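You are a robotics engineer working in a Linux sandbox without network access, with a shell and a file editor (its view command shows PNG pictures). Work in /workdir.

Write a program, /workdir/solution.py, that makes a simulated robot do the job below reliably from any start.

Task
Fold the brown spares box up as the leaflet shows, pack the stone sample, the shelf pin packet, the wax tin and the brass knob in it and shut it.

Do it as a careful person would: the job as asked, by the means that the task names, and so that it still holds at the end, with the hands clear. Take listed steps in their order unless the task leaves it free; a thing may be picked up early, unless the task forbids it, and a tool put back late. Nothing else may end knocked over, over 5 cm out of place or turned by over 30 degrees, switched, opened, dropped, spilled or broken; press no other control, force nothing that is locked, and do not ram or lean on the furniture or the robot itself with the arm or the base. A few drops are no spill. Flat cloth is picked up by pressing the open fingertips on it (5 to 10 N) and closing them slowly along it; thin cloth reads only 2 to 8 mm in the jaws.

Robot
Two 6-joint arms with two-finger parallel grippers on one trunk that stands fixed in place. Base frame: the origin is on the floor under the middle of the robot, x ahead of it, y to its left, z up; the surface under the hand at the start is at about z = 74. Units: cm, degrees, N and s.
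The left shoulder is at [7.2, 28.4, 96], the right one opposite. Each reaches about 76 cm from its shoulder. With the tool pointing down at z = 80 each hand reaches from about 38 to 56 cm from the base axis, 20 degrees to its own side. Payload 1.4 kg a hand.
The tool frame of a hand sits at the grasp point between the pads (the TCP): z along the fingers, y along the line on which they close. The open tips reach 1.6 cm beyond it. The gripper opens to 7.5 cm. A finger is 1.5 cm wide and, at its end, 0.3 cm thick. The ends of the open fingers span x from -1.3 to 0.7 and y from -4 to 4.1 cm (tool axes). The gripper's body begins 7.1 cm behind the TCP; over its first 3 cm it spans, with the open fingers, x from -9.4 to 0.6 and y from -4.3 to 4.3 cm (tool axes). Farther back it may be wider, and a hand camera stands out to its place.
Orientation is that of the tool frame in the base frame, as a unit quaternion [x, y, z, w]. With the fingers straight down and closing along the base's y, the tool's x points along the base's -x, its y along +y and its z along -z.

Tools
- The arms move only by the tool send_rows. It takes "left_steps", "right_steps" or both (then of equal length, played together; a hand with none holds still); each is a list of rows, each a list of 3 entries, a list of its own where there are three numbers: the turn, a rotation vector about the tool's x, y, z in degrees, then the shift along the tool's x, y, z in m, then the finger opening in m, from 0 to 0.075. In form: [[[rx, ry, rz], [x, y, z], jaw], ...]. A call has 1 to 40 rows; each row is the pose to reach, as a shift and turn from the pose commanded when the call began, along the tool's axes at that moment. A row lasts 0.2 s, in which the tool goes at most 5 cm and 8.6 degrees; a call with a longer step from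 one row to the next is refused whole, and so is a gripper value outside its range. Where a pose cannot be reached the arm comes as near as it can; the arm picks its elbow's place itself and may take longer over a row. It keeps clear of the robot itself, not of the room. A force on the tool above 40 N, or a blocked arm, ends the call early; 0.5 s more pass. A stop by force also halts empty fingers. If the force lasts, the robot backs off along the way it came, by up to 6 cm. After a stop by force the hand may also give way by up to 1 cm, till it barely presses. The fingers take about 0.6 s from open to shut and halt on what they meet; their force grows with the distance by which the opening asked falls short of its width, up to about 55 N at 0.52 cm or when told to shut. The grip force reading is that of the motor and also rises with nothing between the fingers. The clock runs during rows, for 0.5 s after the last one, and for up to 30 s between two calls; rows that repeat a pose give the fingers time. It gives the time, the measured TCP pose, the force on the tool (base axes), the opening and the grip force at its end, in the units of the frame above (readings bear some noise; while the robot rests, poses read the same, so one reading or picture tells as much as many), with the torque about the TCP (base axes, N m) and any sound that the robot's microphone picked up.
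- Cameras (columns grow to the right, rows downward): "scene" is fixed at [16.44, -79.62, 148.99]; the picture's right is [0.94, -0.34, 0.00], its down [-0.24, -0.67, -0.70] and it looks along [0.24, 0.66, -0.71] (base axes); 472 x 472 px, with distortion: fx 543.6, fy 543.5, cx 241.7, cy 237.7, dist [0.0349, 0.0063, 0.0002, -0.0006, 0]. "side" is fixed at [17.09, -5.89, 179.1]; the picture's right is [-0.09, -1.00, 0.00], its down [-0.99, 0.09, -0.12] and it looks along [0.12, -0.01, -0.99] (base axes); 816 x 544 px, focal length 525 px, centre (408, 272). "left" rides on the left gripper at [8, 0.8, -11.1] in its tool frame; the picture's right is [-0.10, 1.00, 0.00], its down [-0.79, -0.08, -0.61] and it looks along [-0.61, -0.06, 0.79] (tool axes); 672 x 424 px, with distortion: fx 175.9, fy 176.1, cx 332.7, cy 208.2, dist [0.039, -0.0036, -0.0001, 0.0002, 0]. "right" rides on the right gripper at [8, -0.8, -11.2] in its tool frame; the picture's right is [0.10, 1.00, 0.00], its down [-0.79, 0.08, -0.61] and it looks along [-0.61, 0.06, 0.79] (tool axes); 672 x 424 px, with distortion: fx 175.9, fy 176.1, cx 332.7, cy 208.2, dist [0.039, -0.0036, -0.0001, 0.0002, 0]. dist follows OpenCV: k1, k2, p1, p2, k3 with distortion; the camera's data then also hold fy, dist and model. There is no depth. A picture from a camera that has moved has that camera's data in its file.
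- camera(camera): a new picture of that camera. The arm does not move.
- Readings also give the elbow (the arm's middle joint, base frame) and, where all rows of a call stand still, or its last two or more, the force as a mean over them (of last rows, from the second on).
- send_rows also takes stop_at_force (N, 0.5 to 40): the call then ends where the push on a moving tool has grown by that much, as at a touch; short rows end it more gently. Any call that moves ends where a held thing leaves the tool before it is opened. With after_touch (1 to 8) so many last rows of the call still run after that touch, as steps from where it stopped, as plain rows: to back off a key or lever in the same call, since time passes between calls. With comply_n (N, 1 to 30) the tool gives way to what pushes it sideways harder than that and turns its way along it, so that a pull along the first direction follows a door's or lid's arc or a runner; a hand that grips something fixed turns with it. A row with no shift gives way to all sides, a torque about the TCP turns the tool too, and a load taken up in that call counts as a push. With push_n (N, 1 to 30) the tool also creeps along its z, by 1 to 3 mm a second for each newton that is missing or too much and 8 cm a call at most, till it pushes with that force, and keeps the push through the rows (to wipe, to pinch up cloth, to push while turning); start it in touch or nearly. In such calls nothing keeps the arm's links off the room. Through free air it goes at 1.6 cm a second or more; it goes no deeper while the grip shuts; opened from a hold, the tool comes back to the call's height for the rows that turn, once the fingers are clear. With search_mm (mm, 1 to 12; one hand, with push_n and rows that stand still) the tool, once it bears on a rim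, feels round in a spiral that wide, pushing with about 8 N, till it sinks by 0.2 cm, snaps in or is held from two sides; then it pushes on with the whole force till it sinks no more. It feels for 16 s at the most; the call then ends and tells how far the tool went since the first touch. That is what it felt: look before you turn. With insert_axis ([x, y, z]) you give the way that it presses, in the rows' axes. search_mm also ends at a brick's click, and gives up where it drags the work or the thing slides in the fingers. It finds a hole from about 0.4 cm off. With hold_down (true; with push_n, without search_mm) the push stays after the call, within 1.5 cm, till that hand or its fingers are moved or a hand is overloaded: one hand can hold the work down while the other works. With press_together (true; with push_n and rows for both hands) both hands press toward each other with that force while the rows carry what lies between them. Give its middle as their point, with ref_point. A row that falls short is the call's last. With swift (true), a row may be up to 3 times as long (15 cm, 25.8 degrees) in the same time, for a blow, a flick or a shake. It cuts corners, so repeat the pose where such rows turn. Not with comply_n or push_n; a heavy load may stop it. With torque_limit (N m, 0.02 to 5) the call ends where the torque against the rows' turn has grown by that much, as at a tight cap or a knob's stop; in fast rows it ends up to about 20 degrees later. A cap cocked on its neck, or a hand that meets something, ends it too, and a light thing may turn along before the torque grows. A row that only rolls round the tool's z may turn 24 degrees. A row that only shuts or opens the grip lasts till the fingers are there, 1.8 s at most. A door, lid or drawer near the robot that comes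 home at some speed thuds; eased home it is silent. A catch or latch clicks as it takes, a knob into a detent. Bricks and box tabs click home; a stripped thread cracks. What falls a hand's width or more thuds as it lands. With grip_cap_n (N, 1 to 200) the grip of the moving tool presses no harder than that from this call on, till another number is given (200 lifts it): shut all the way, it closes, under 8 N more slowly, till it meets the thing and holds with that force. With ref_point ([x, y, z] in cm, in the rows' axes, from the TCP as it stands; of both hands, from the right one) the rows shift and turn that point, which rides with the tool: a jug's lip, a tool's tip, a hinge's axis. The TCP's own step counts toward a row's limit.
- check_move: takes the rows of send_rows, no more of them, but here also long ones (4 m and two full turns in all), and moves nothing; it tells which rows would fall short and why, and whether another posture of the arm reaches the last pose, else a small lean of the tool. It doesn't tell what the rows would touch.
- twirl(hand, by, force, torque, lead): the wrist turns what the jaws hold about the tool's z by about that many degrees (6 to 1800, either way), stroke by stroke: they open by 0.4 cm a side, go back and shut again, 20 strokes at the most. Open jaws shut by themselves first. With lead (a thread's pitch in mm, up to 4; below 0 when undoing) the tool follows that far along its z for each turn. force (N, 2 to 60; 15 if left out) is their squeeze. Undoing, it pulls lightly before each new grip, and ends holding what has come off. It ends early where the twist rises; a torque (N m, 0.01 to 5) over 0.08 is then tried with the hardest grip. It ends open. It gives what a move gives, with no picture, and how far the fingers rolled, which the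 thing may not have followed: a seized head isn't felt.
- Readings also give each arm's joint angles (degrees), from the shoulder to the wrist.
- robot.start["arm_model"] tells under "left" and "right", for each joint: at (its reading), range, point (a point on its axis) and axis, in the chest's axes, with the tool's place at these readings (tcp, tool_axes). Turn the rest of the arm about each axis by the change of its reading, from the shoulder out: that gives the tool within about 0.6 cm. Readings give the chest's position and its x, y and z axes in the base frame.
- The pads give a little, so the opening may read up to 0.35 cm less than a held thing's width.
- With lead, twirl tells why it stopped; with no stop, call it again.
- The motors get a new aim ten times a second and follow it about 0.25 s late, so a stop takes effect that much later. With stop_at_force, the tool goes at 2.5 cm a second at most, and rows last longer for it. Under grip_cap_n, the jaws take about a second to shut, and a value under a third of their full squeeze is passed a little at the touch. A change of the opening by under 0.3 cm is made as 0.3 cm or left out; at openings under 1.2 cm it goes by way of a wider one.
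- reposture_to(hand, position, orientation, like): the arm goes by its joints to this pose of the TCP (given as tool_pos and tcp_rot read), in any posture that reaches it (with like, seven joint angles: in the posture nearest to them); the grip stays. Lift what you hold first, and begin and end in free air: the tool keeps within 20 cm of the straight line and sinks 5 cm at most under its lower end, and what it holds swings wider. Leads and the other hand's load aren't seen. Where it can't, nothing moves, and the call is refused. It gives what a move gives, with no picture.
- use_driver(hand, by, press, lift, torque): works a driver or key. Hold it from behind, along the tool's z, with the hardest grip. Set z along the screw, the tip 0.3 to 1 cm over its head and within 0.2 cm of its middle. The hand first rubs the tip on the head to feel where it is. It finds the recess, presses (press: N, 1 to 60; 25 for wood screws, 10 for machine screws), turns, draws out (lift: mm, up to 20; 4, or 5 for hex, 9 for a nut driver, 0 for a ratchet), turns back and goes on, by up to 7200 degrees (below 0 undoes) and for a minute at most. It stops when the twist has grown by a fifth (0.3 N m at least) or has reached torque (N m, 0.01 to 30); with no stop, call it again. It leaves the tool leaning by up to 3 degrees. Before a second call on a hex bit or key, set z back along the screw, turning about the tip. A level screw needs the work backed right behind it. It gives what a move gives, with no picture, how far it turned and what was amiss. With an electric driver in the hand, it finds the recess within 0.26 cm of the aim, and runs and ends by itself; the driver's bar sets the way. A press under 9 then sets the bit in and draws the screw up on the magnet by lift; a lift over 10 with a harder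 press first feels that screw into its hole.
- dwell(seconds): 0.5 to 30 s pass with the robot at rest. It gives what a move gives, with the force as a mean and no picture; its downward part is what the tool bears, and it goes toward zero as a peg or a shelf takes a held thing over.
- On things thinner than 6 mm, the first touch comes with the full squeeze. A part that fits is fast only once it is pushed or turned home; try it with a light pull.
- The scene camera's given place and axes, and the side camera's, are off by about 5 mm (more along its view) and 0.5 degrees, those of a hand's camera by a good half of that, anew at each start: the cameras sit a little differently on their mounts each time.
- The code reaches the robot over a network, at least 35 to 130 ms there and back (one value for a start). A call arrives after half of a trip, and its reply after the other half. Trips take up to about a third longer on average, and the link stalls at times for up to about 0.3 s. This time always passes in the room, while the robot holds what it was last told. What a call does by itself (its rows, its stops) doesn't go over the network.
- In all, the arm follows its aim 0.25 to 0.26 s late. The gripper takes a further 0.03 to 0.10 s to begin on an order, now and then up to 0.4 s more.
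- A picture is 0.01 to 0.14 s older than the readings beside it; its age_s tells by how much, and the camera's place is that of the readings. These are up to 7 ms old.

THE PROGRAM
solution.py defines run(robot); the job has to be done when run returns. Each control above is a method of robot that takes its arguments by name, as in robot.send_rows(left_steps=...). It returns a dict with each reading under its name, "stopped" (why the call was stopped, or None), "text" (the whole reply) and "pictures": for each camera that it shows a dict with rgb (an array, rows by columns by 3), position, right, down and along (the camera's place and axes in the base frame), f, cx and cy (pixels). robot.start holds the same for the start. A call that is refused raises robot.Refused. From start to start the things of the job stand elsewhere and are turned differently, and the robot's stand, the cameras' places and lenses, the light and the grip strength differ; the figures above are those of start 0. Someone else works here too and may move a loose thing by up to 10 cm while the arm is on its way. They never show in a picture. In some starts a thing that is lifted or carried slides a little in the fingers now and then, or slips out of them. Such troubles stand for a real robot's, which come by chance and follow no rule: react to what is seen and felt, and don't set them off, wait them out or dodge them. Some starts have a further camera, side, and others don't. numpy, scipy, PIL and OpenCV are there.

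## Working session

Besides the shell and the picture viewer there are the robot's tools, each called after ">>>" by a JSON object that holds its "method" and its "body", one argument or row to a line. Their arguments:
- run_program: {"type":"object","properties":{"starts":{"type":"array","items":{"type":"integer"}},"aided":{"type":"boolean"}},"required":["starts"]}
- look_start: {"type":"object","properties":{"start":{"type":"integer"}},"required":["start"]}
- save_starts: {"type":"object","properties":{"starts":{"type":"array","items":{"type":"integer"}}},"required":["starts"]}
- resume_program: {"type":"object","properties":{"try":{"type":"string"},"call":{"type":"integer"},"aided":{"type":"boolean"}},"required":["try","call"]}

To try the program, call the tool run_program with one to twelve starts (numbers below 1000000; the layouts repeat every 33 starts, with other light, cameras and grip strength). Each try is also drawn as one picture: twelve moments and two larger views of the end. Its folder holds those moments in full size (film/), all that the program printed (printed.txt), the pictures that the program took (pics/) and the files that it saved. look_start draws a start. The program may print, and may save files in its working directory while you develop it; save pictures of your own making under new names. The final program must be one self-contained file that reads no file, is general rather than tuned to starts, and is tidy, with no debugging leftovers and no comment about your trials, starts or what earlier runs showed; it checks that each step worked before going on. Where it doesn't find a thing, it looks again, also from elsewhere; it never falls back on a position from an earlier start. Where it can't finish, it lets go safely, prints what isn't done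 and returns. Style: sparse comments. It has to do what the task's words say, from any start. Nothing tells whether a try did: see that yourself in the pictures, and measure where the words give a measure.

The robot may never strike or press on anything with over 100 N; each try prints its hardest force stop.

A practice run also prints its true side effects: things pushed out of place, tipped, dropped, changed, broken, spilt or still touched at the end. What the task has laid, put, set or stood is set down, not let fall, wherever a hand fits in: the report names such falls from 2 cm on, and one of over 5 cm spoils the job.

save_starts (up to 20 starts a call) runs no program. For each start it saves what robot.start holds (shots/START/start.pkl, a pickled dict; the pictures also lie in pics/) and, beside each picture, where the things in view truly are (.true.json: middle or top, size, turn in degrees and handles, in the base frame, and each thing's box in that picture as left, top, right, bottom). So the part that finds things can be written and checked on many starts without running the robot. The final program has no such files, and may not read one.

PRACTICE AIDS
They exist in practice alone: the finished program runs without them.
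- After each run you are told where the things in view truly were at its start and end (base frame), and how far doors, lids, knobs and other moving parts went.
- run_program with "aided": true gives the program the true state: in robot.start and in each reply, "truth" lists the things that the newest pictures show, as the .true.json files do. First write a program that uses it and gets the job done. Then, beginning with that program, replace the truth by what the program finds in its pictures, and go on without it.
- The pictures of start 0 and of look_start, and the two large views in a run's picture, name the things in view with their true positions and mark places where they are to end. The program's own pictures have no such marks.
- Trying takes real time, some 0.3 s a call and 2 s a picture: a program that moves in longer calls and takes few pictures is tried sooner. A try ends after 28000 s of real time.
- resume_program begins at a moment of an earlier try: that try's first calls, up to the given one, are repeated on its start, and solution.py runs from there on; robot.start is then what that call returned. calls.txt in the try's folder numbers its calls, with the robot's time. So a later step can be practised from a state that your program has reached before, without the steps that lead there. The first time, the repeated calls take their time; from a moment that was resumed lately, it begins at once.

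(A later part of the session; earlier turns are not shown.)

```bash
cd /workdir; ls; wc -l src/*.py
```

```text
B.sh
L.sh
S.sh
T.sh
dev
last.sh
pics
runs
shots
show_true.py
solution.py
src
start0
v
  211 src/a_geometry.py
  137 src/b_arm.py
  359 src/c_vision.py
  254 src/d_cell.py
  177 src/e_things.py
  145 src/f_blank.py
  331 src/g_walls.py
  324 src/h_lid.py
   78 src/z_run.py
 2016 total
```

```bash
cd /workdir; cat src/e_things.py
```

```text
# ---------------------------------------------------------------- handling the things

SURVEY = [((0, 0, 0), (33, 17, 98)), ((10, 22, 25), (42, 16, 98)), ((-10, 5, -15), (38, 32, 98)),
          ((15, 0, 75), (33, 20, 94))]


def raised(P, height):
    return shift(z=height) @ P


def home(hand, jaw=None):
    return at(lean(hand, 0, 0, 15), (34, SIDE[hand] * 25, TABLE + 15), jaw)


def spot_near(cell, views, name, where, within):
    x, y = where[:2, 3]
    return find_thing(views, name, (x - within, x + within), (y - within, y + within))


def search(cell, names):
    """Looks the table over, from more and more places, till these things are found."""
    views = []
    for stop in SURVEY:
        views += [shot.view for shot in tour(cell, [stop], WORLD)] + cell.views(['scene'])
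        cell.things.update({name: find_thing(views, name) for name in names})
        if all(cell.things[name] is not None for name in names):
            return
    raise Trouble('the ' + ' and the '.join(name for name in names if cell.things[name] is None) + ' cannot be found')


def leeway(cell, name, P):
    """The room that the open gripper at P has from the table, the other things and the raised card."""
    points = apply(P, gripper_skin(OPEN))
    low = points[points[:, 2] < TABLE + 2.4]
    gaps = [norm(low[:, :2] - where[:2, 3], axis=1).min() - radius(other)
            for other, where in cell.things.items() if other != name and where is not None]
    if cell.angles:
        gaps.append(card_distance(placed(cell.box, cell.angles), points[points[:, 2] > TABLE + 1.5]).min() - 0.5)
    return min(gaps + [2]) if points[:, 2].min() > TABLE + 0.1 else -9


def bearing(cell, hand, where):
    x, y, _ = where[:3, 3] - cell.arms[hand].points[0]
    return np.degrees(np.arctan2(y, x))


def grasps(cell, hand, name, tilts, crosswise):
    """Fingertip poses in the thing's frame that take it by its sides, the handiest first."""
    where, thing = cell.things[name], THINGS[name]
    found = []
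    for yaw in range(0, 360, 15 if thing.round else 90 if crosswise and thing.size[1] < 6 else 180):
        twist = wrap(yaw_of(where) + yaw - bearing(cell, hand, where))
        for tilt in tilts:
            for roll in (0, -np.sign(twist) * 10) if tilt else (0,):
                height = thing.pinch[0] + 0.4 * sin(tilt) + 0.05 * abs(roll)
                G = pose(rz(yaw)) @ pose(rx(-roll) @ ry(-tilt) @ DOWN, (0.6 * sin(tilt), 0, height))
                room = leeway(cell, name, where @ G)
                if room > -0.5 and abs(twist) < 135:
                    found.append((abs(tilt) + 2 * abs(roll) + abs(twist) / 8 + 40 * max(0, 1 - room), G))
    return [G for _, G in sorted(found, key=lambda f: f[0])]


def go_home(cell, hand):
    if apart(cell.arms[hand].aim, home(hand)[0])[0] > 2:
        travel(cell, {hand: home(hand, OPEN)}, WORLD)


def approach(cell, hand, name, tilts, crosswise):
    """Brings the open hand over the thing and gives the grasp, or None if there is none within reach."""
    for least_elbow, G in product((45, 25), grasps(cell, hand, name, tilts, crosswise)):
        P = cell.things[name] @ G
        for way in [(raised(P, 9), OPEN)], [home(hand, OPEN), (raised(P, 9), OPEN)]:
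            if (cell.reaches({hand: way + [(P, OPEN), (raised(shift(0.4) @ P, 3), OPEN)]})
                    and cell.plan({hand: way}, 4, 10, OPEN)[-1][hand][1][2] > least_elbow):
                cell.move(hand, *way, frame=WORLD, hold=5)
                return G
    return None


def pull_in(cell, hand, name):
    """Draws a thing that lies too far or too near for a grasp along with the fingertips."""
    where = cell.things[name]
    way_in = np.array([38, SIDE[hand] * 33, TABLE]) - where[:3, 3]
    along, length = way_in / norm(way_in), min(norm(way_in), 11)
    rim = -(solid(name) @ where[:3, :3].T @ along).min()
    leans = [(rz(bearing(cell, hand, where)) @ ry(-tilt) @ DOWN, tilt) for tilt in (20, 32, 42, 48)]
    for R, tilt in leans + [(lean(hand, 0, -25, 90), 25)]:
        behind = rim + 1.8 + 1.6 * sin(tilt) / cos(tilt)
        start, end = (pose(R, where[:3, 3] + d * along + (0, 0, 0.9)) for d in (-behind, length - behind + 1))
        down, pull = [home(hand, 2), (raised(start, 6), 2), (raised(start, 2), 2)], [(start, 2), (end, 2)]
        if cell.reaches({hand: down + pull}):
            cell.move(hand, *down, frame=WORLD)
            cell.move(hand, *pull, frame=WORLD, speed=1)
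            cell.move(hand, (shift(*-along) @ end, 2), (raised(end, 9), OPEN), frame=WORLD, hold=1)
            cell.things[name] = spot_near(cell, cell.views([hand]), name, shift(*along * length / 2) @ where, 12)
            return
    raise Trouble(f'the {name} is out of reach')


def pick(cell, name, tilts=(0,), crosswise=False):
    """Takes the thing by its sides, still on the table. Gives the hand and the grasp."""
    _, least, most, force = THINGS[name].pinch
    for _ in range(8):
        if cell.things[name] is None:
            search(cell, [name])
        hand = 'left' if cell.things[name][1, 3] > 0 else 'right'
        arm = cell.arms[hand]
        cell.relax(hand)
        go_home(cell, OTHER[hand])
        G = approach(cell, hand, name, tilts, crosswise)
        if G is None:
            pull_in(cell, hand, name)
            continue
        for height, within in (3, 1.5), (2.6, 0.8):
            before = cell.things[name]
            seen = cell.things[name] = spot_near(cell, cell.views([hand]), name, before, 13)
            if seen is None:
                break
            swing = 0 if THINGS[name].round else wrap(yaw_of(seen) - yaw_of(before), 180)
            seen = cell.things[name] = flat(*seen[:2, 3], yaw_of(before) + swing)
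            if apart(seen, before)[0] > within or abs(swing) > 12 or not cell.reaches({hand: [(seen @ G, OPEN)]}):
                break
            cell.move(hand, (raised(seen @ G, height), OPEN), frame=WORLD, speed=2, hold=3)
            arm.trim()
        else:
            cell.move(hand, (seen @ G, OPEN), frame=WORLD, speed=0.6, hold=1)
            if arm.miss()[2] > -0.7:
                cell.move(hand, (seen @ G, 0), frame=WORLD, hold=4, grip_cap_n=force)
                if least < arm.width < most:
                    cell.relax(hand)
                    return hand, G
                cell.move(hand, (arm.aim, OPEN), frame=WORLD, hold=1)
        cell.move(hand, (shift(z=TABLE + 9 - arm.aim[2, 3]) @ arm.aim, OPEN), frame=WORLD)
    raise Trouble(f'the {name} could not be taken')


def carry(cell, hand, name, way, **how):
    """Moves a held thing, and checks that it is still in the fingers."""
    cell.move(hand, *[(P, 0) for P in way], frame=WORLD, **how)
    if cell.arms[hand].width < THINGS[name].pinch[1] - 0.4:
        cell.things[name] = None
        raise Trouble(f'the {name} slipped out of the fingers')


def set_down(cell, hand, name, P, gap=OPEN, rise=8):
    """Lowers the held thing from just above to the fingertip pose P, and lets it go."""
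    arm = cell.arms[hand]
    arm.trim()
    carry(cell, hand, name, [raised(P, 0.05)], speed=1, hold=1)
    jaw = min(arm.width + gap, OPEN)
    cell.move(hand, (P, jaw), frame=WORLD, hold=2)
    cell.relax(hand)
    cell.move(hand, (raised(P, rise), jaw), frame=WORLD, hold=1, grip_cap_n=200)


def park(cell, name, is_free):
    """Sets a thing aside, where it is out of the way and easy to take again."""
    hand, G = pick(cell, name, (0, 12, 24, 34, 43), True)
    where, g = cell.things[name], SIDE[hand]
    others = [P[:2, 3] for other, P in cell.things.items() if other != name and P is not None]
    spots = [np.array((x, g * y)) for x in range(28, 52, 2) for y in range(26, 47, 2)]
    spots = [p for p in spots if is_free(p, radius(name) + 1) and all(norm(p - q) > 10 for q in others)]
    for p in sorted(spots, key=lambda p: norm(p - where[:2, 3]) + norm(p - (38, g * 30))):
        heading = yaw_of((where @ G)[:3, :3] @ DOWN)
        for swing in sorted((0, -heading / 2, -heading), key=lambda a: abs(heading + a)):
            goal = flat(*p, yaw_of(where) + swing)
            way = [raised(where @ G, 2.8), raised(goal @ G, 2.8)]
            if cell.reaches({hand: [(P, 0) for P in way + [goal @ G, raised(goal @ G, 8)]]}):
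                carry(cell, hand, name, way, speed=2, hold=1)
                set_down(cell, hand, name, goal @ G)
                cell.things[name] = spot_near(cell, cell.views([hand]), name, goal, 6)
                cell.move(hand, home(hand, OPEN), frame=WORLD)
                return
    set_down(cell, hand, name, where @ G)
    raise Trouble(f'there is no room to set the {name} aside')
```

```bash
cd /workdir; cat src/f_blank.py; cat src/z_run.py
```

```text
# ---------------------------------------------------------------- laying the blank out

TABLE_GRID = table_grid((0, 80), (-70, 70), 1)
MIDDLE = shift(6)
WORK_PLACE, LEAST_X = flat(39.2, 0, 0), 38.2


def survey(cell):
    """Finds the blank, the things and the free table, and learns the errors of the arms."""
    for hand in sorted(HANDS, key=lambda h: SIDE[h] * cell.arms[h].reading[1, 3]):
        cell.jump(hand, pose(DOWN, (30, SIDE[hand] * 20, 97)))
    shots = [cell.shoot('scene')] + tour(cell, SURVEY, WORLD) + [cell.shoot('scene')]
    views = [shot.view for shot in shots]

    def fit(box):
        total = 0
        for shot in shots:
            shot.view.camera = cell.camera_of(shot)
            good, due = align(shot.view, box, True)
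            total += 2 * good - due
        return total
    cell.box = max(blank_guesses(views), key=fit)
    cell.calibrate(shots)
    cell.limit = leaflet_foot(views, far_extent(cell.box, {}) - 1) - 0.9
    cell.place = flat(min(WORK_PLACE[0, 3], cell.limit - far_extent(WORLD, {})), 0, 0)
    cell.things = {name: find_thing(views, name) for name in THINGS}
    cell.table = table_map(views, TABLE_GRID) > 0.55
    for name, where in cell.things.items():
        if where is not None:
            cell.table |= norm(TABLE_GRID - where[:3, 3], axis=2) < radius(name) + 3


def is_in_place(cell, slack=1.0):
    x, y, _, _, _, yaw = difference(cell.place, cell.box) / slack
    return -0.6 < x < 1.5 and abs(y) < 2.5 and abs(yaw) < 3.5


def stroke(box, goal, limit, most):
    """Poses of the blank on its way toward the goal, turning by so much at the most."""
    swing = np.clip(wrap(yaw_of(goal) - yaw_of(box)), -most, most)
    a, b = (box @ MIDDLE)[:2, 3], (goal @ MIDDLE)[:2, 3]
    path = [flat(*a + k * (b - a), yaw_of(box) + k * swing) @ inv(MIDDLE) for k in np.linspace(0, 1, 9)]
    return [box] + [shift(min(0, limit - far_extent(P, {}))) @ P for P in path[1:]]


def clear_table(cell):
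    """Sets aside what lies where the blank and the hands will go, or is awkward to reach."""
    path = [cell.box]
    for _ in range(4):
        path += stroke(path[-1], cell.place, cell.limit, 56)
    swept = np.concatenate([placed(P, {}) for P in path]).reshape(len(path), -1, 4, 4)

    def out_of_the_way(p, room):
        return abs(p[1]) - room > 23 and all(card_distance(panels, [(*p, TABLE)])[0] > room + 1.5 for panels in swept)

    def is_free(p, room):
        return out_of_the_way(p, room) and cell.table[norm(TABLE_GRID[..., :2] - p, axis=2) < room + 1].all()

    missing = [name for name, P in cell.things.items() if P is None]
    if missing:
        search(cell, missing)
    cell.move_both({hand: [home(hand, OPEN)] for hand in HANDS}, WORLD)
    for name in sorted(THINGS, key=lambda n: -abs(cell.things[n][1, 3])):
        p = cell.things[name][:2, 3]
        if not out_of_the_way(p, radius(name)) or norm(abs(p) - (6, 30)) > 46:
            park(cell, name, is_free)


def press_spots(path, least):
    """Pairs of spots on the blank, the widest first, that the hands may follow side by side along the path."""
    spots, panels = table_grid((-15, 28), (-13, 14), 2, -TABLE).reshape(-1, 3), placed(WORLD, {})
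    for a in range(0, 360, 45):
        spots = spots[card_distance(panels, spots + (1.9 * cos(a), 1.9 * sin(a), 0)) < 0.3]
    tracks = np.array([apply(P, spots)[:, :2] for P in path])
    left, right = (np.flatnonzero(((tracks[..., 0] > 28) & (norm(tracks - (4, g * 26), axis=2) < 47)).all(0))
                   for g in SIDE.values())
    between = tracks[:, left, None] - tracks[:, None, right]
    span = norm(between[0], axis=2) * (between[..., 1].min(0) > 13)
    pairs = sorted(np.argwhere(span > least), key=lambda ij: -span[tuple(ij)])
    return [{'left': spots[left[i]], 'right': spots[right[j]]} for i, j in pairs[:200:25]]


def bear_down(cell, ways, force):
    """Feels for the card with the fingertips, and presses on it with about this force."""
    arms = [cell.arms[hand] for hand in ways]
    for _ in range(8):
        short = [force - arm.force[2] if arm.miss()[2] + arm.offset[2] < -0.08 else force for arm in arms]
        if max(map(abs, short)) < 0.35 * force:
            return
        for arm, missing in zip(arms, short):
            arm.offset[2] = max(arm.offset[2] - missing / 45, -2)
        cell.move_both(ways, WORLD, hold=1)


def drag(cell, goal):
    """One stroke toward the goal with two fingertips pressed on the flat blank."""
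    def ways(poses, *heights):
        return {hand: [at(lean(hand, 15), apply(P, spots[hand]) + (0, 0, z), 0) for P in poses for z in heights]
                for hand in HANDS}

    for most, least in (56, 26), (42, 26), (28, 24), (14, 20), (0, 13):
        path = stroke(cell.box, goal, cell.limit, most)
        for spots in press_spots(path, least):
            if cell.reaches(ways(path[:1], 7, 0)) and cell.reaches(ways(path, -1)):
                break
        else:
            continue
        break
    else:
        raise Trouble('the flat box is out of reach')
    cell.move_both(ways(path[:1], 7, 1.5), WORLD, hold=2, grip_cap_n=200)
    cell.move_both(ways(path[:1], 0), WORLD, speed=0.7, hold=1)
    for part in path[:4], path[3:7], path[6:]:
        bear_down(cell, ways(part[:1], 0), 11)
        cell.move_both(ways(part, 0), WORLD, speed=1.2, hold=1)
    for arm in cell.arms.values():
        arm.offset[:2] = arm.miss()[:2].clip(-1.8, 1.8)
    with suppress(Unreachable):
        cell.move_both(ways(path[-1:], 0), WORLD, hold=1)
    cell.relax(*HANDS)
    cell.move_both(ways(path[-1:], 1, 5), WORLD)
    cell.box = path[-1]


def lay_out(cell):
    """Slides and turns the blank to the place where both hands can work on it."""
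    for strokes in range(14):
        if is_in_place(cell, 2 if strokes < 9 else 3):
            return
        drag(cell, cell.place)
        ready(cell)
        locate(cell, cell.views(), {})
    raise Trouble('the flat box does not slide into place')


CLOSE_UPS = [((10, 0, 0), (-4, 12, 16)), ((45, -10, 0), (-2, 12, 8)), ((20, 10, 45), (0, 12, 10)),
             ((15, 0, 90), (-4, 13, 8)), ((5, 10, 10), (4, 9, 9)), ((30, 0, -20), (-2, 9, 10))]


def close_look(cell):
    shots = tour(cell, CLOSE_UPS)
    ready(cell)
    cell.calibrate(shots + [cell.shoot('scene')])


# ---------------------------------------------------------------- the job

Step = namedtuple('Step', 'title tries action arguments')
STEPS = [Step(title, tries, action, arguments) for title, tries, action, *arguments in (
    ('find the flat box', 2, survey),
    ('clear the table round it', 4, clear_table),
    ('lay it out', 2, lay_out),
    ('measure it', 2, close_look),
    ('fold the right side up', 1, put_side_up, 'right'),
    ('fold the left side up', 1, put_side_up, 'left'),
    ('fold the back ears in', 1, put_back_ears_in),
    ('fold the left ears in', 1, put_ears_in, 'left'),
    ('fold the right ears in', 1, put_ears_in, 'right'),
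    ('crease the front wall', 1, start_front),
    ('crease the inner wall', 1, start_inner),
    ('put the front wall up and latch the inner wall', 1, put_front_up),
    ('crease the back wall', 1, start_back),
    ('put the back wall up', 3, put_lid_up),
    ('fold the left wing', 1, put_wing_in, 'left'),
    ('fold the right wing', 1, put_wing_in, 'right'),
    ('fold the flap', 1, put_flap_in),
    *[(f'pack the {name}', 4, pack, name) for name in THINGS],
    ('shut the lid', 1, shut))]


def release(cell, hand):
    """Opens the fingers, after lowering a thing that they hold till it rests."""
    arm = cell.arms[hand]
    arm.resync()
    if arm.jaw == 0 and arm.width > 1:
        with suppress(Trouble):
            cell.move(hand, (raised(arm.aim, TABLE + 1 - arm.aim[2, 3]), 0), frame=WORLD, speed=0.5, stop_at_force=8)
    cell.move(hand, (arm.aim, min(arm.width + 2.5, OPEN)), frame=WORLD, jaw_speed=0.7, hold=1, grip_cap_n=200)


def retreat(cell, hand):
    P, g = cell.arms[hand].aim, SIDE[hand]
    rest = pose(lean(hand, 10, 0, 45), (33, g * 27, TABLE + 18))
    ways = [[(Q, None) for Q in (out, shift(0, g * aside, max(0, TABLE + top - out[2, 3])) @ out, rest)]
            for top, aside in ((14, 3), (9, 6), (0, 0)) for out in [drawn_back(P, d) for d in (8, 5, 2, 0)]]
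    way = next((way for way in ways if cell.reaches({hand: way})), None)
    if way:
        cell.move(hand, *way, frame=WORLD, speed=2)
    cell.jump(hand, rest)


def withdraw(cell):
    """Lets go and brings both hands clear of the box."""
    cell.relax(*HANDS)
    for action in release, retreat:
        for hand in sorted(HANDS, key=lambda h: -cell.arms[h].aim[2, 3]):
            with suppress(Trouble):
                action(cell, hand)


def carry_out(cell, step):
    for tries_left in reversed(range(step.tries)):
        try:
            return step.action(cell, *step.arguments)
        except Trouble as trouble:
            print(f'{step.title}: {trouble}')
            withdraw(cell)
            if not tries_left:
                raise


def run(robot):
    cell = Cell(robot)
    for k, step in enumerate(STEPS):
        try:
            carry_out(cell, step)
        except Trouble:
            print('Not done: ' + '; '.join(step.title for step in STEPS[k:]) + '.')
            return
    withdraw(cell)
    print('The box is folded, packed and shut.')
```

```bash
cd /workdir; cat src/h_lid.py
```

```text
# ---------------------------------------------------------------- folding the back wall and the lid

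LID_X = 6.87
LID_PLACE = flat(38.3, 0, 0)
UPRIGHT = frames({'back': 90})
AT_WING = (15, 25, 35), (-3, 14, 18)
FROM_AFAR = (45, 5, 80), (-1, 21, 9)
AT_FLAP = (45, 18, 70), (-6, 17, 10)
AT_LID = (25, 15, 70), (2, 17, 17)


def as_on(panel, **angles):
    """Carries poses that are meant for the upright lid along with one of its panels."""
    return frames(angles)[panel] @ inv(UPRIGHT[panel])


def lid_frame(cell):
    return cell.box @ as_on('lid', **cell.angles)


def tip_back(cell, attempt, hand):
    """Tips the box onto its back wall, which creases it and lifts the lid off the table."""
    other, G = OTHER[hand], side_grip(cell, hand, 3, 50, 88)

    def tipped(a, box=WORLD):
        return box @ shift(z=min(a / 25, 0.7)) @ about(ry(a), (6.95, 0, 0)) @ G, 0

    if not cell.reaches({hand: [(drawn_back(G, 8), 4), (G, 4)]}, cell.box):
        keep_in_place(cell, 0.5)
    if is_cramped(cell):
        hold_out(cell, other, side_grip(cell, other, -1), 40)
        take_card(cell, hand, G)
        let_go(cell, other)
        go_home(cell, other)
    else:
        go_home(cell, other)
        take_card(cell, hand, G)
    start, cell.box = cell.box, flat(33, -4, 37)
    cell.move(hand, *[tipped(37 * k ** 0.7, blend(start, cell.box, k)) for k in sweep(0.1, 1, 0.1)], frame=WORLD, speed=1.5)
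    cell.move(hand, *[tipped(a) for a in sweep(40, 92, 6.5)])
    cell.wait(4)
    cell.move(hand, *[tipped(a) for a in sweep(92, 35, 8)])
    cell.box = shift(4) @ cell.box
    cell.move(hand, *[tipped(a) for a in sweep(30, 2, 6)], hold=1)
    cell.move(hand, (cell.aim(hand), 3), hold=2)
    cell.move(hand, (raised(cell.aim(hand), 9), 3))
    cell.angles['back'] = 31


def start_back(cell):
    fold_till(cell, {'back': Crease(0, 60, 31, 20), 'lid': Crease(-8, 20, 3)}, tip_back, 'left',
              stops=[AT_LID, FROM_FRONT])


def raise_lid(cell, hand):
    """Pinches the lid across a wing, stands it up and draws the box square to the robot."""
    g = SIDE[hand]
    G = pinch((-sin(33), -g * cos(33), 0), (1, 0, 0), (18.7, g * 8.5, CARD / 2))

    def grip(slope):
        return frames({'back': slope - 5, 'lid': 5})['lid'] @ G

    slope = cell.angles['back'] + cell.angles['lid']
    take_card(cell, hand, frames(cell.angles)['lid'] @ G, gap=5)
    cell.move(hand, *[(grip(a), 0) for a in sweep(slope + 5, 70, 7)], hold=1)
    cell.box = flat(34, 0, 0)
    cell.move(hand, (grip(90), 0), speed=1.5, spin=4, hold=1)
    cell.settle(hand)
    cell.box = flat(33.4, 0, 0)
    cell.angles.update(back=80, lid=9)


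def top_grip(hand):
    return astride(hand, LID_X, 15.6, 0, y=5.5, roll=35)[0]


def check_lid(cell, hand, **more):
    """A look by the free hand while the other holds the lid."""
    return look(cell, {'back': Crease(68, 92), 'lid': Crease(-4, 24), **more}, [AT_WING, AT_LID], [hand])


def hand_over(cell, hand):
    """This hand takes the lid by its top, and the other lets go."""
    for tries_left in 2, 1, 0:
        P = inv(cell.box) @ lid_frame(cell) @ top_grip(hand)
        try:
            travel(cell, {hand: (drawn_back(P, 10), 4)})
            take_card(cell, hand, P)
            return let_go(cell, OTHER[hand], 3.5, 10)
        except Trouble:
            if not tries_left:
                raise
            let_go(cell, hand, 4, 10)
            check_lid(cell, hand)


def fold_wing(cell, hand):
    """Sweeps the wing round till it lies nearly flat on the lid, so that it springs back to square."""
    g, name = SIDE[hand], hand + ' wing'

    def tip(a, r=3.1):
        return at(ry(-np.interp(a, (60, 150), (0, 20))) @ lean(hand, 45, 0, 90),
                  (LID_X - r * sin(a), g * (9.75 + r * cos(a)), 14), 0)

    for attempt in range(4):
        frame, rest = lid_frame(cell), cell.angles.get(name, 0)
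        start = tip(rest - 35, 4)
        travel(cell, {hand: (drawn_back(start[0], 6), 0)}, frame)
        cell.move(hand, start, *[tip(a) for a in sweep(rest - 10, 182 + 4 * attempt, 15)], frame=frame, speed=1)
        cell.settle(hand, 0.7)
        cell.wait(4 + 2 * attempt)
        cell.relax(hand)
        cell.move(hand, *[tip(a) for a in (160, 130, 100, 70)], tip(60, 5), (drawn_back(tip(60, 5)[0], 5), 0),
                  frame=frame, speed=1.5)
        cell.angles[name] = 90
        if not check_lid(cell, hand, **{name: Crease(-10, 115, 93, 89)}):
            return
    raise Trouble(f'the {name} does not stay folded')


def take_front(cell, hand):
    take_card(cell, hand, astride(hand, -6.65, 2.8, 0, y=6, roll=35)[0], 30, 5, 0.9)


def crease_hinge(cell, hand):
    """With the lid held by its top and the box by its front, bends its hinge and brings it back."""
    G = top_grip(hand)

    def grip(back, lid):
        return as_on('lid', back=back, lid=lid) @ G, 0

    cell.box = LID_PLACE
    cell.move(hand, grip(80, 9), speed=1.5, hold=1)
    cell.settle(hand)
    take_front(cell, OTHER[hand])
    cell.relax(hand)
    cell.move(hand, *[grip(90 - a, a) for a in sweep(10, 50, 6.5)])
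    cell.wait(3)
    cell.move(hand, grip(50, 40), grip(60, 31), hold=1)
    cell.angles.update(back=60, lid=31)


def fold_flap(cell, hand):
    """Slides the fingers up the lid onto the flap and bends it, while the other hand still holds the box."""
    G = astride(hand, LID_X, 19.6, 0, y=3.5, roll=22)[0]

    def grip(back, lid, flap):
        return as_on('flap', back=back, lid=lid, flap=flap) @ G

    shut_on_card(cell, hand, (cell.aim(hand), 1.2), (grip(60, 31, 0), 1.2))
    cell.move(hand, *[(grip(60 - 25 * k, 31 - 13 * k, 120 * k), 0) for k in sweep(0.1, 1, 0.1)])
    cell.wait(3)
    cell.move(hand, *[(grip(35 + 7 * k, 18 + 7 * k, 120 - 50 * k), 0) for k in sweep(0.25, 1, 0.25)])
    let_go(cell, hand, 2.5, 6)
    let_go(cell, OTHER[hand])
    cell.angles.update(back=34, lid=26, flap=65)


def look_at_lid(cell):
    creases = {'back': Crease(20, 95), 'lid': Crease(0, 100), 'flap': Crease(-10, 120, 65, 45),
               'left wing': Crease(60, 115), 'right wing': Crease(60, 115)}
    return look(cell, creases, [AT_LID, AT_WING])


def put_lid_up(cell):
    try:
        raise_lid(cell, 'left')
    except Trouble:
        withdraw(cell)
        look(cell, {'back': Crease(0, 80), 'lid': Crease(-8, 30)}, [AT_LID, FROM_FRONT])
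        raise
    check_lid(cell, 'right')


def put_wing_in(cell, hand):
    hand_over(cell, OTHER[hand])
    fold_wing(cell, hand)


def put_flap_in(cell):
    crease_hinge(cell, 'left')
    fold_flap(cell, 'left')
    if look_at_lid(cell):
        raise Trouble('the flap does not stay folded')


# ---------------------------------------------------------------- packing and shutting

def is_packed(cell, name):
    where = cell.things[name]
    return where is not None and (abs(apply(inv(cell.box), where[:3, 3])[:2]) < (6, 9)).all()


def free_slot(cell, hand, name):
    """The place in the thing's row that is nearest to this hand and has room for thing and fingertips."""
    (width, length, _), (x, yaw) = THINGS[name].size, THINGS[name].slot
    half = np.array([width / 2 + 0.9, length / 2] if yaw else [length / 2, width / 2 + 0.9])
    taken = [apply(inv(cell.box) @ P, solid(other))[:, :2] for other, P in cell.things.items()
             if other != name and is_packed(cell, other)]

    def room(y):
        return sum(min(0.6, np.maximum(c.min(0) - (x, y) - half, (x, y) - half - c.max(0)).max()) for c in taken)
    return x, max(SIDE[hand] * sweep(5.2, -5.2, 0.4), key=room), yaw


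def pack(cell, name):
    if cell.things[name] is None:
        look_at_lid(cell)
        search(cell, [name])
        if is_packed(cell, name):
            return
    hand, G = pick(cell, name)
    x, y, yaw = free_slot(cell, hand, name)
    start, g, height = cell.things[name] @ G, SIDE[hand], G[2, 3] + CARD
    cell.things[name] = None

    def over(x, y, z, yaw=yaw):
        return cell.box @ pose(lean(hand, 0, 0, yaw), (x, y, height + z))

    beside = over(-3, g * 19, 2.8)
    halfway = pose(over(0, 0, 0, 20)[:3, :3], (raised(start, 2.8)[:3, 3] + beside[:3, 3]) / 2)
    carry(cell, hand, name, [raised(start, 2.8), halfway, beside], speed=2)
    carry(cell, hand, name, [over(-3, g * 17, 6.8), over(x - 1, y, 6.8), over(x, y, 3)], speed=2, hold=1)
    set_down(cell, hand, name, over(x, y, 0), 0.9, 6)
    cell.move(hand, (over(-2, (y + g * 5) / 2, 8), OPEN), frame=WORLD, hold=1)
    cell.things[name] = spot_near(cell, cell.views([hand]), name, cell.box, 10)
    go_home(cell, hand)
    if not is_packed(cell, name):
        raise Trouble(f'the {name} is not seen in the box')


def square_up(cell):
    """Draws the open box back to its place by the front wall, if it has slid or turned."""
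    x, y, _, _, _, yaw = difference(LID_PLACE, cell.box)
    if (not -1.2 < x < 1.5 or abs(y) > 3 or abs(yaw) > 6) and cell.angles['back'] < 60:
        hand = 'left' if yaw < 0 else 'right'
        take_front(cell, hand)
        slide_to(cell, hand, LID_PLACE)
        let_go(cell, hand)
        look_at_lid(cell)


def on_lid(hand, back, lid, spot, gap=0.45):
    """The shut fingertips on the outside of the lid."""
    p = apply(frames({'back': back, 'lid': lid})['lid'], (spot, SIDE[hand] * 4.5, -gap))
    return at(lean(hand, 45, -8, 90), p, 0)


def push_lid(cell, hand, *way):
    cell.move(hand, *way, speed=0.8, hold=1)
    if norm(cell.arms[hand].miss()) > 1.5:
        raise Trouble('the lid jams')


def tuck_flap(cell, hand, depth):
    """Guides the flap's edge in behind the front wall while the other hand pushes the half-shut lid down."""
    pusher = OTHER[hand]

    def tuck(x, z, pitch=30, y=-2):
        return astride(hand, x, z, 0, 0, pitch, y, 50)

    cell.angles.update(back=90, lid=60)
    look(cell, {'lid': Crease(30, 80)}, [AT_FLAP], [hand])
    spot = np.clip(apply(inv(frames(cell.angles)['lid']), cell.tip(pusher))[0], 17.5, 24)
    push_lid(cell, pusher, on_lid(pusher, 90, 60, spot))
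    cell.settle(pusher)
    x, _, z = apply(frames({**cell.angles, 'lid': 60})['flap'], (29.85, 0, 0))
    cell.move(hand, tuck(x - 1.5, 11, 20, 13), tuck(x - 1.5, z - 1.6, 20, 8), tuck(x - 1.3, z - 1.6, 25))
    for stop in (x, z - 1.6), ((x + depth) / 2, z / 2 + 2.3), (depth, 6.6):
        cell.arms[hand].trim(0.7, 1.2)
        cell.move(hand, tuck(*stop), speed=0.6)
    cell.settle(hand, 0.7, 1.2)
    cell.move_both({pusher: [on_lid(pusher, 90, a, spot) for a in (72, 77)],
                    hand: [tuck(depth, 6.6), tuck(depth - 0.2, 6.5)]}, speed=0.4, hold=1)
    cell.settle(pusher, 0.7, 1)
    cell.relax(hand)
    cell.move(hand, tuck(-7.8, 7.2), tuck(-8, 12, 15, 14))
    push_lid(cell, pusher, on_lid(pusher, 90, 84, spot))
    return spot


def bring_lid_down(cell, hand):
    """Pushes the lid over till it is half shut, has the flap tucked in, and presses the lid home."""
    rest = min(cell.angles['lid'], 42)
    low = np.interp(rest, (33, 42), (18.6, 16.5))
    push_lid(cell, hand, on_lid(hand, 65, rest + 8, low), on_lid(hand, 78, rest + 13, low + 0.8),
             on_lid(hand, 90, rest + 17, low + 1.6), on_lid(hand, 90, 59, 20))
    for depth in -5.25, -4.95, -4.7:
        try:
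            spot = tuck_flap(cell, OTHER[hand], depth)
            push_lid(cell, hand, on_lid(hand, 90, 95, spot))
            cell.wait(5)
            cell.relax(hand)
            return cell.move(hand, on_lid(hand, 90, 90, spot, 10))
        except Trouble as trouble:
            print(trouble)
            cell.relax(hand)
            cell.move(hand, on_lid(hand, 90, 59, 20), speed=0.8, hold=1)
    raise Trouble('the flap does not go in')


def shut_lid(cell, attempt, hand):
    """One hand comes in behind the lid and shuts it; if it can't, it lets the lid back gently."""
    def behind(y):
        x, _, z = apply(frames(cell.angles)['lid'], (25.35, 0, 0))
        return at(lean(hand, 45, 12, 90), (x + 2.4, SIDE[hand] * y, z - 1.6), 0)

    square_up(cell)
    travel(cell, {hand: behind(16), OTHER[hand]: astride(OTHER[hand], -8, 12, 0, 0, 15, 18, 50)})
    cell.move(hand, behind(5.5), speed=2)
    try:
        bring_lid_down(cell, hand)
    except Trouble:
        cell.move(hand, *[on_lid(hand, back, 42, 20) for back in (85, 65, 45, 30)], speed=1)
        raise
    cell.wait(3)


def shut(cell):
    look_at_lid(cell)
    creases = {'back': Crease(20, 95, 88, 80), 'lid': Crease(10, 100, 93, 86), 'flap': Crease(0, 110, 87)}
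    fold_till(cell, creases, shut_lid, 'left', stops=[FROM_AFAR, AT_LID, AT_WING])
```

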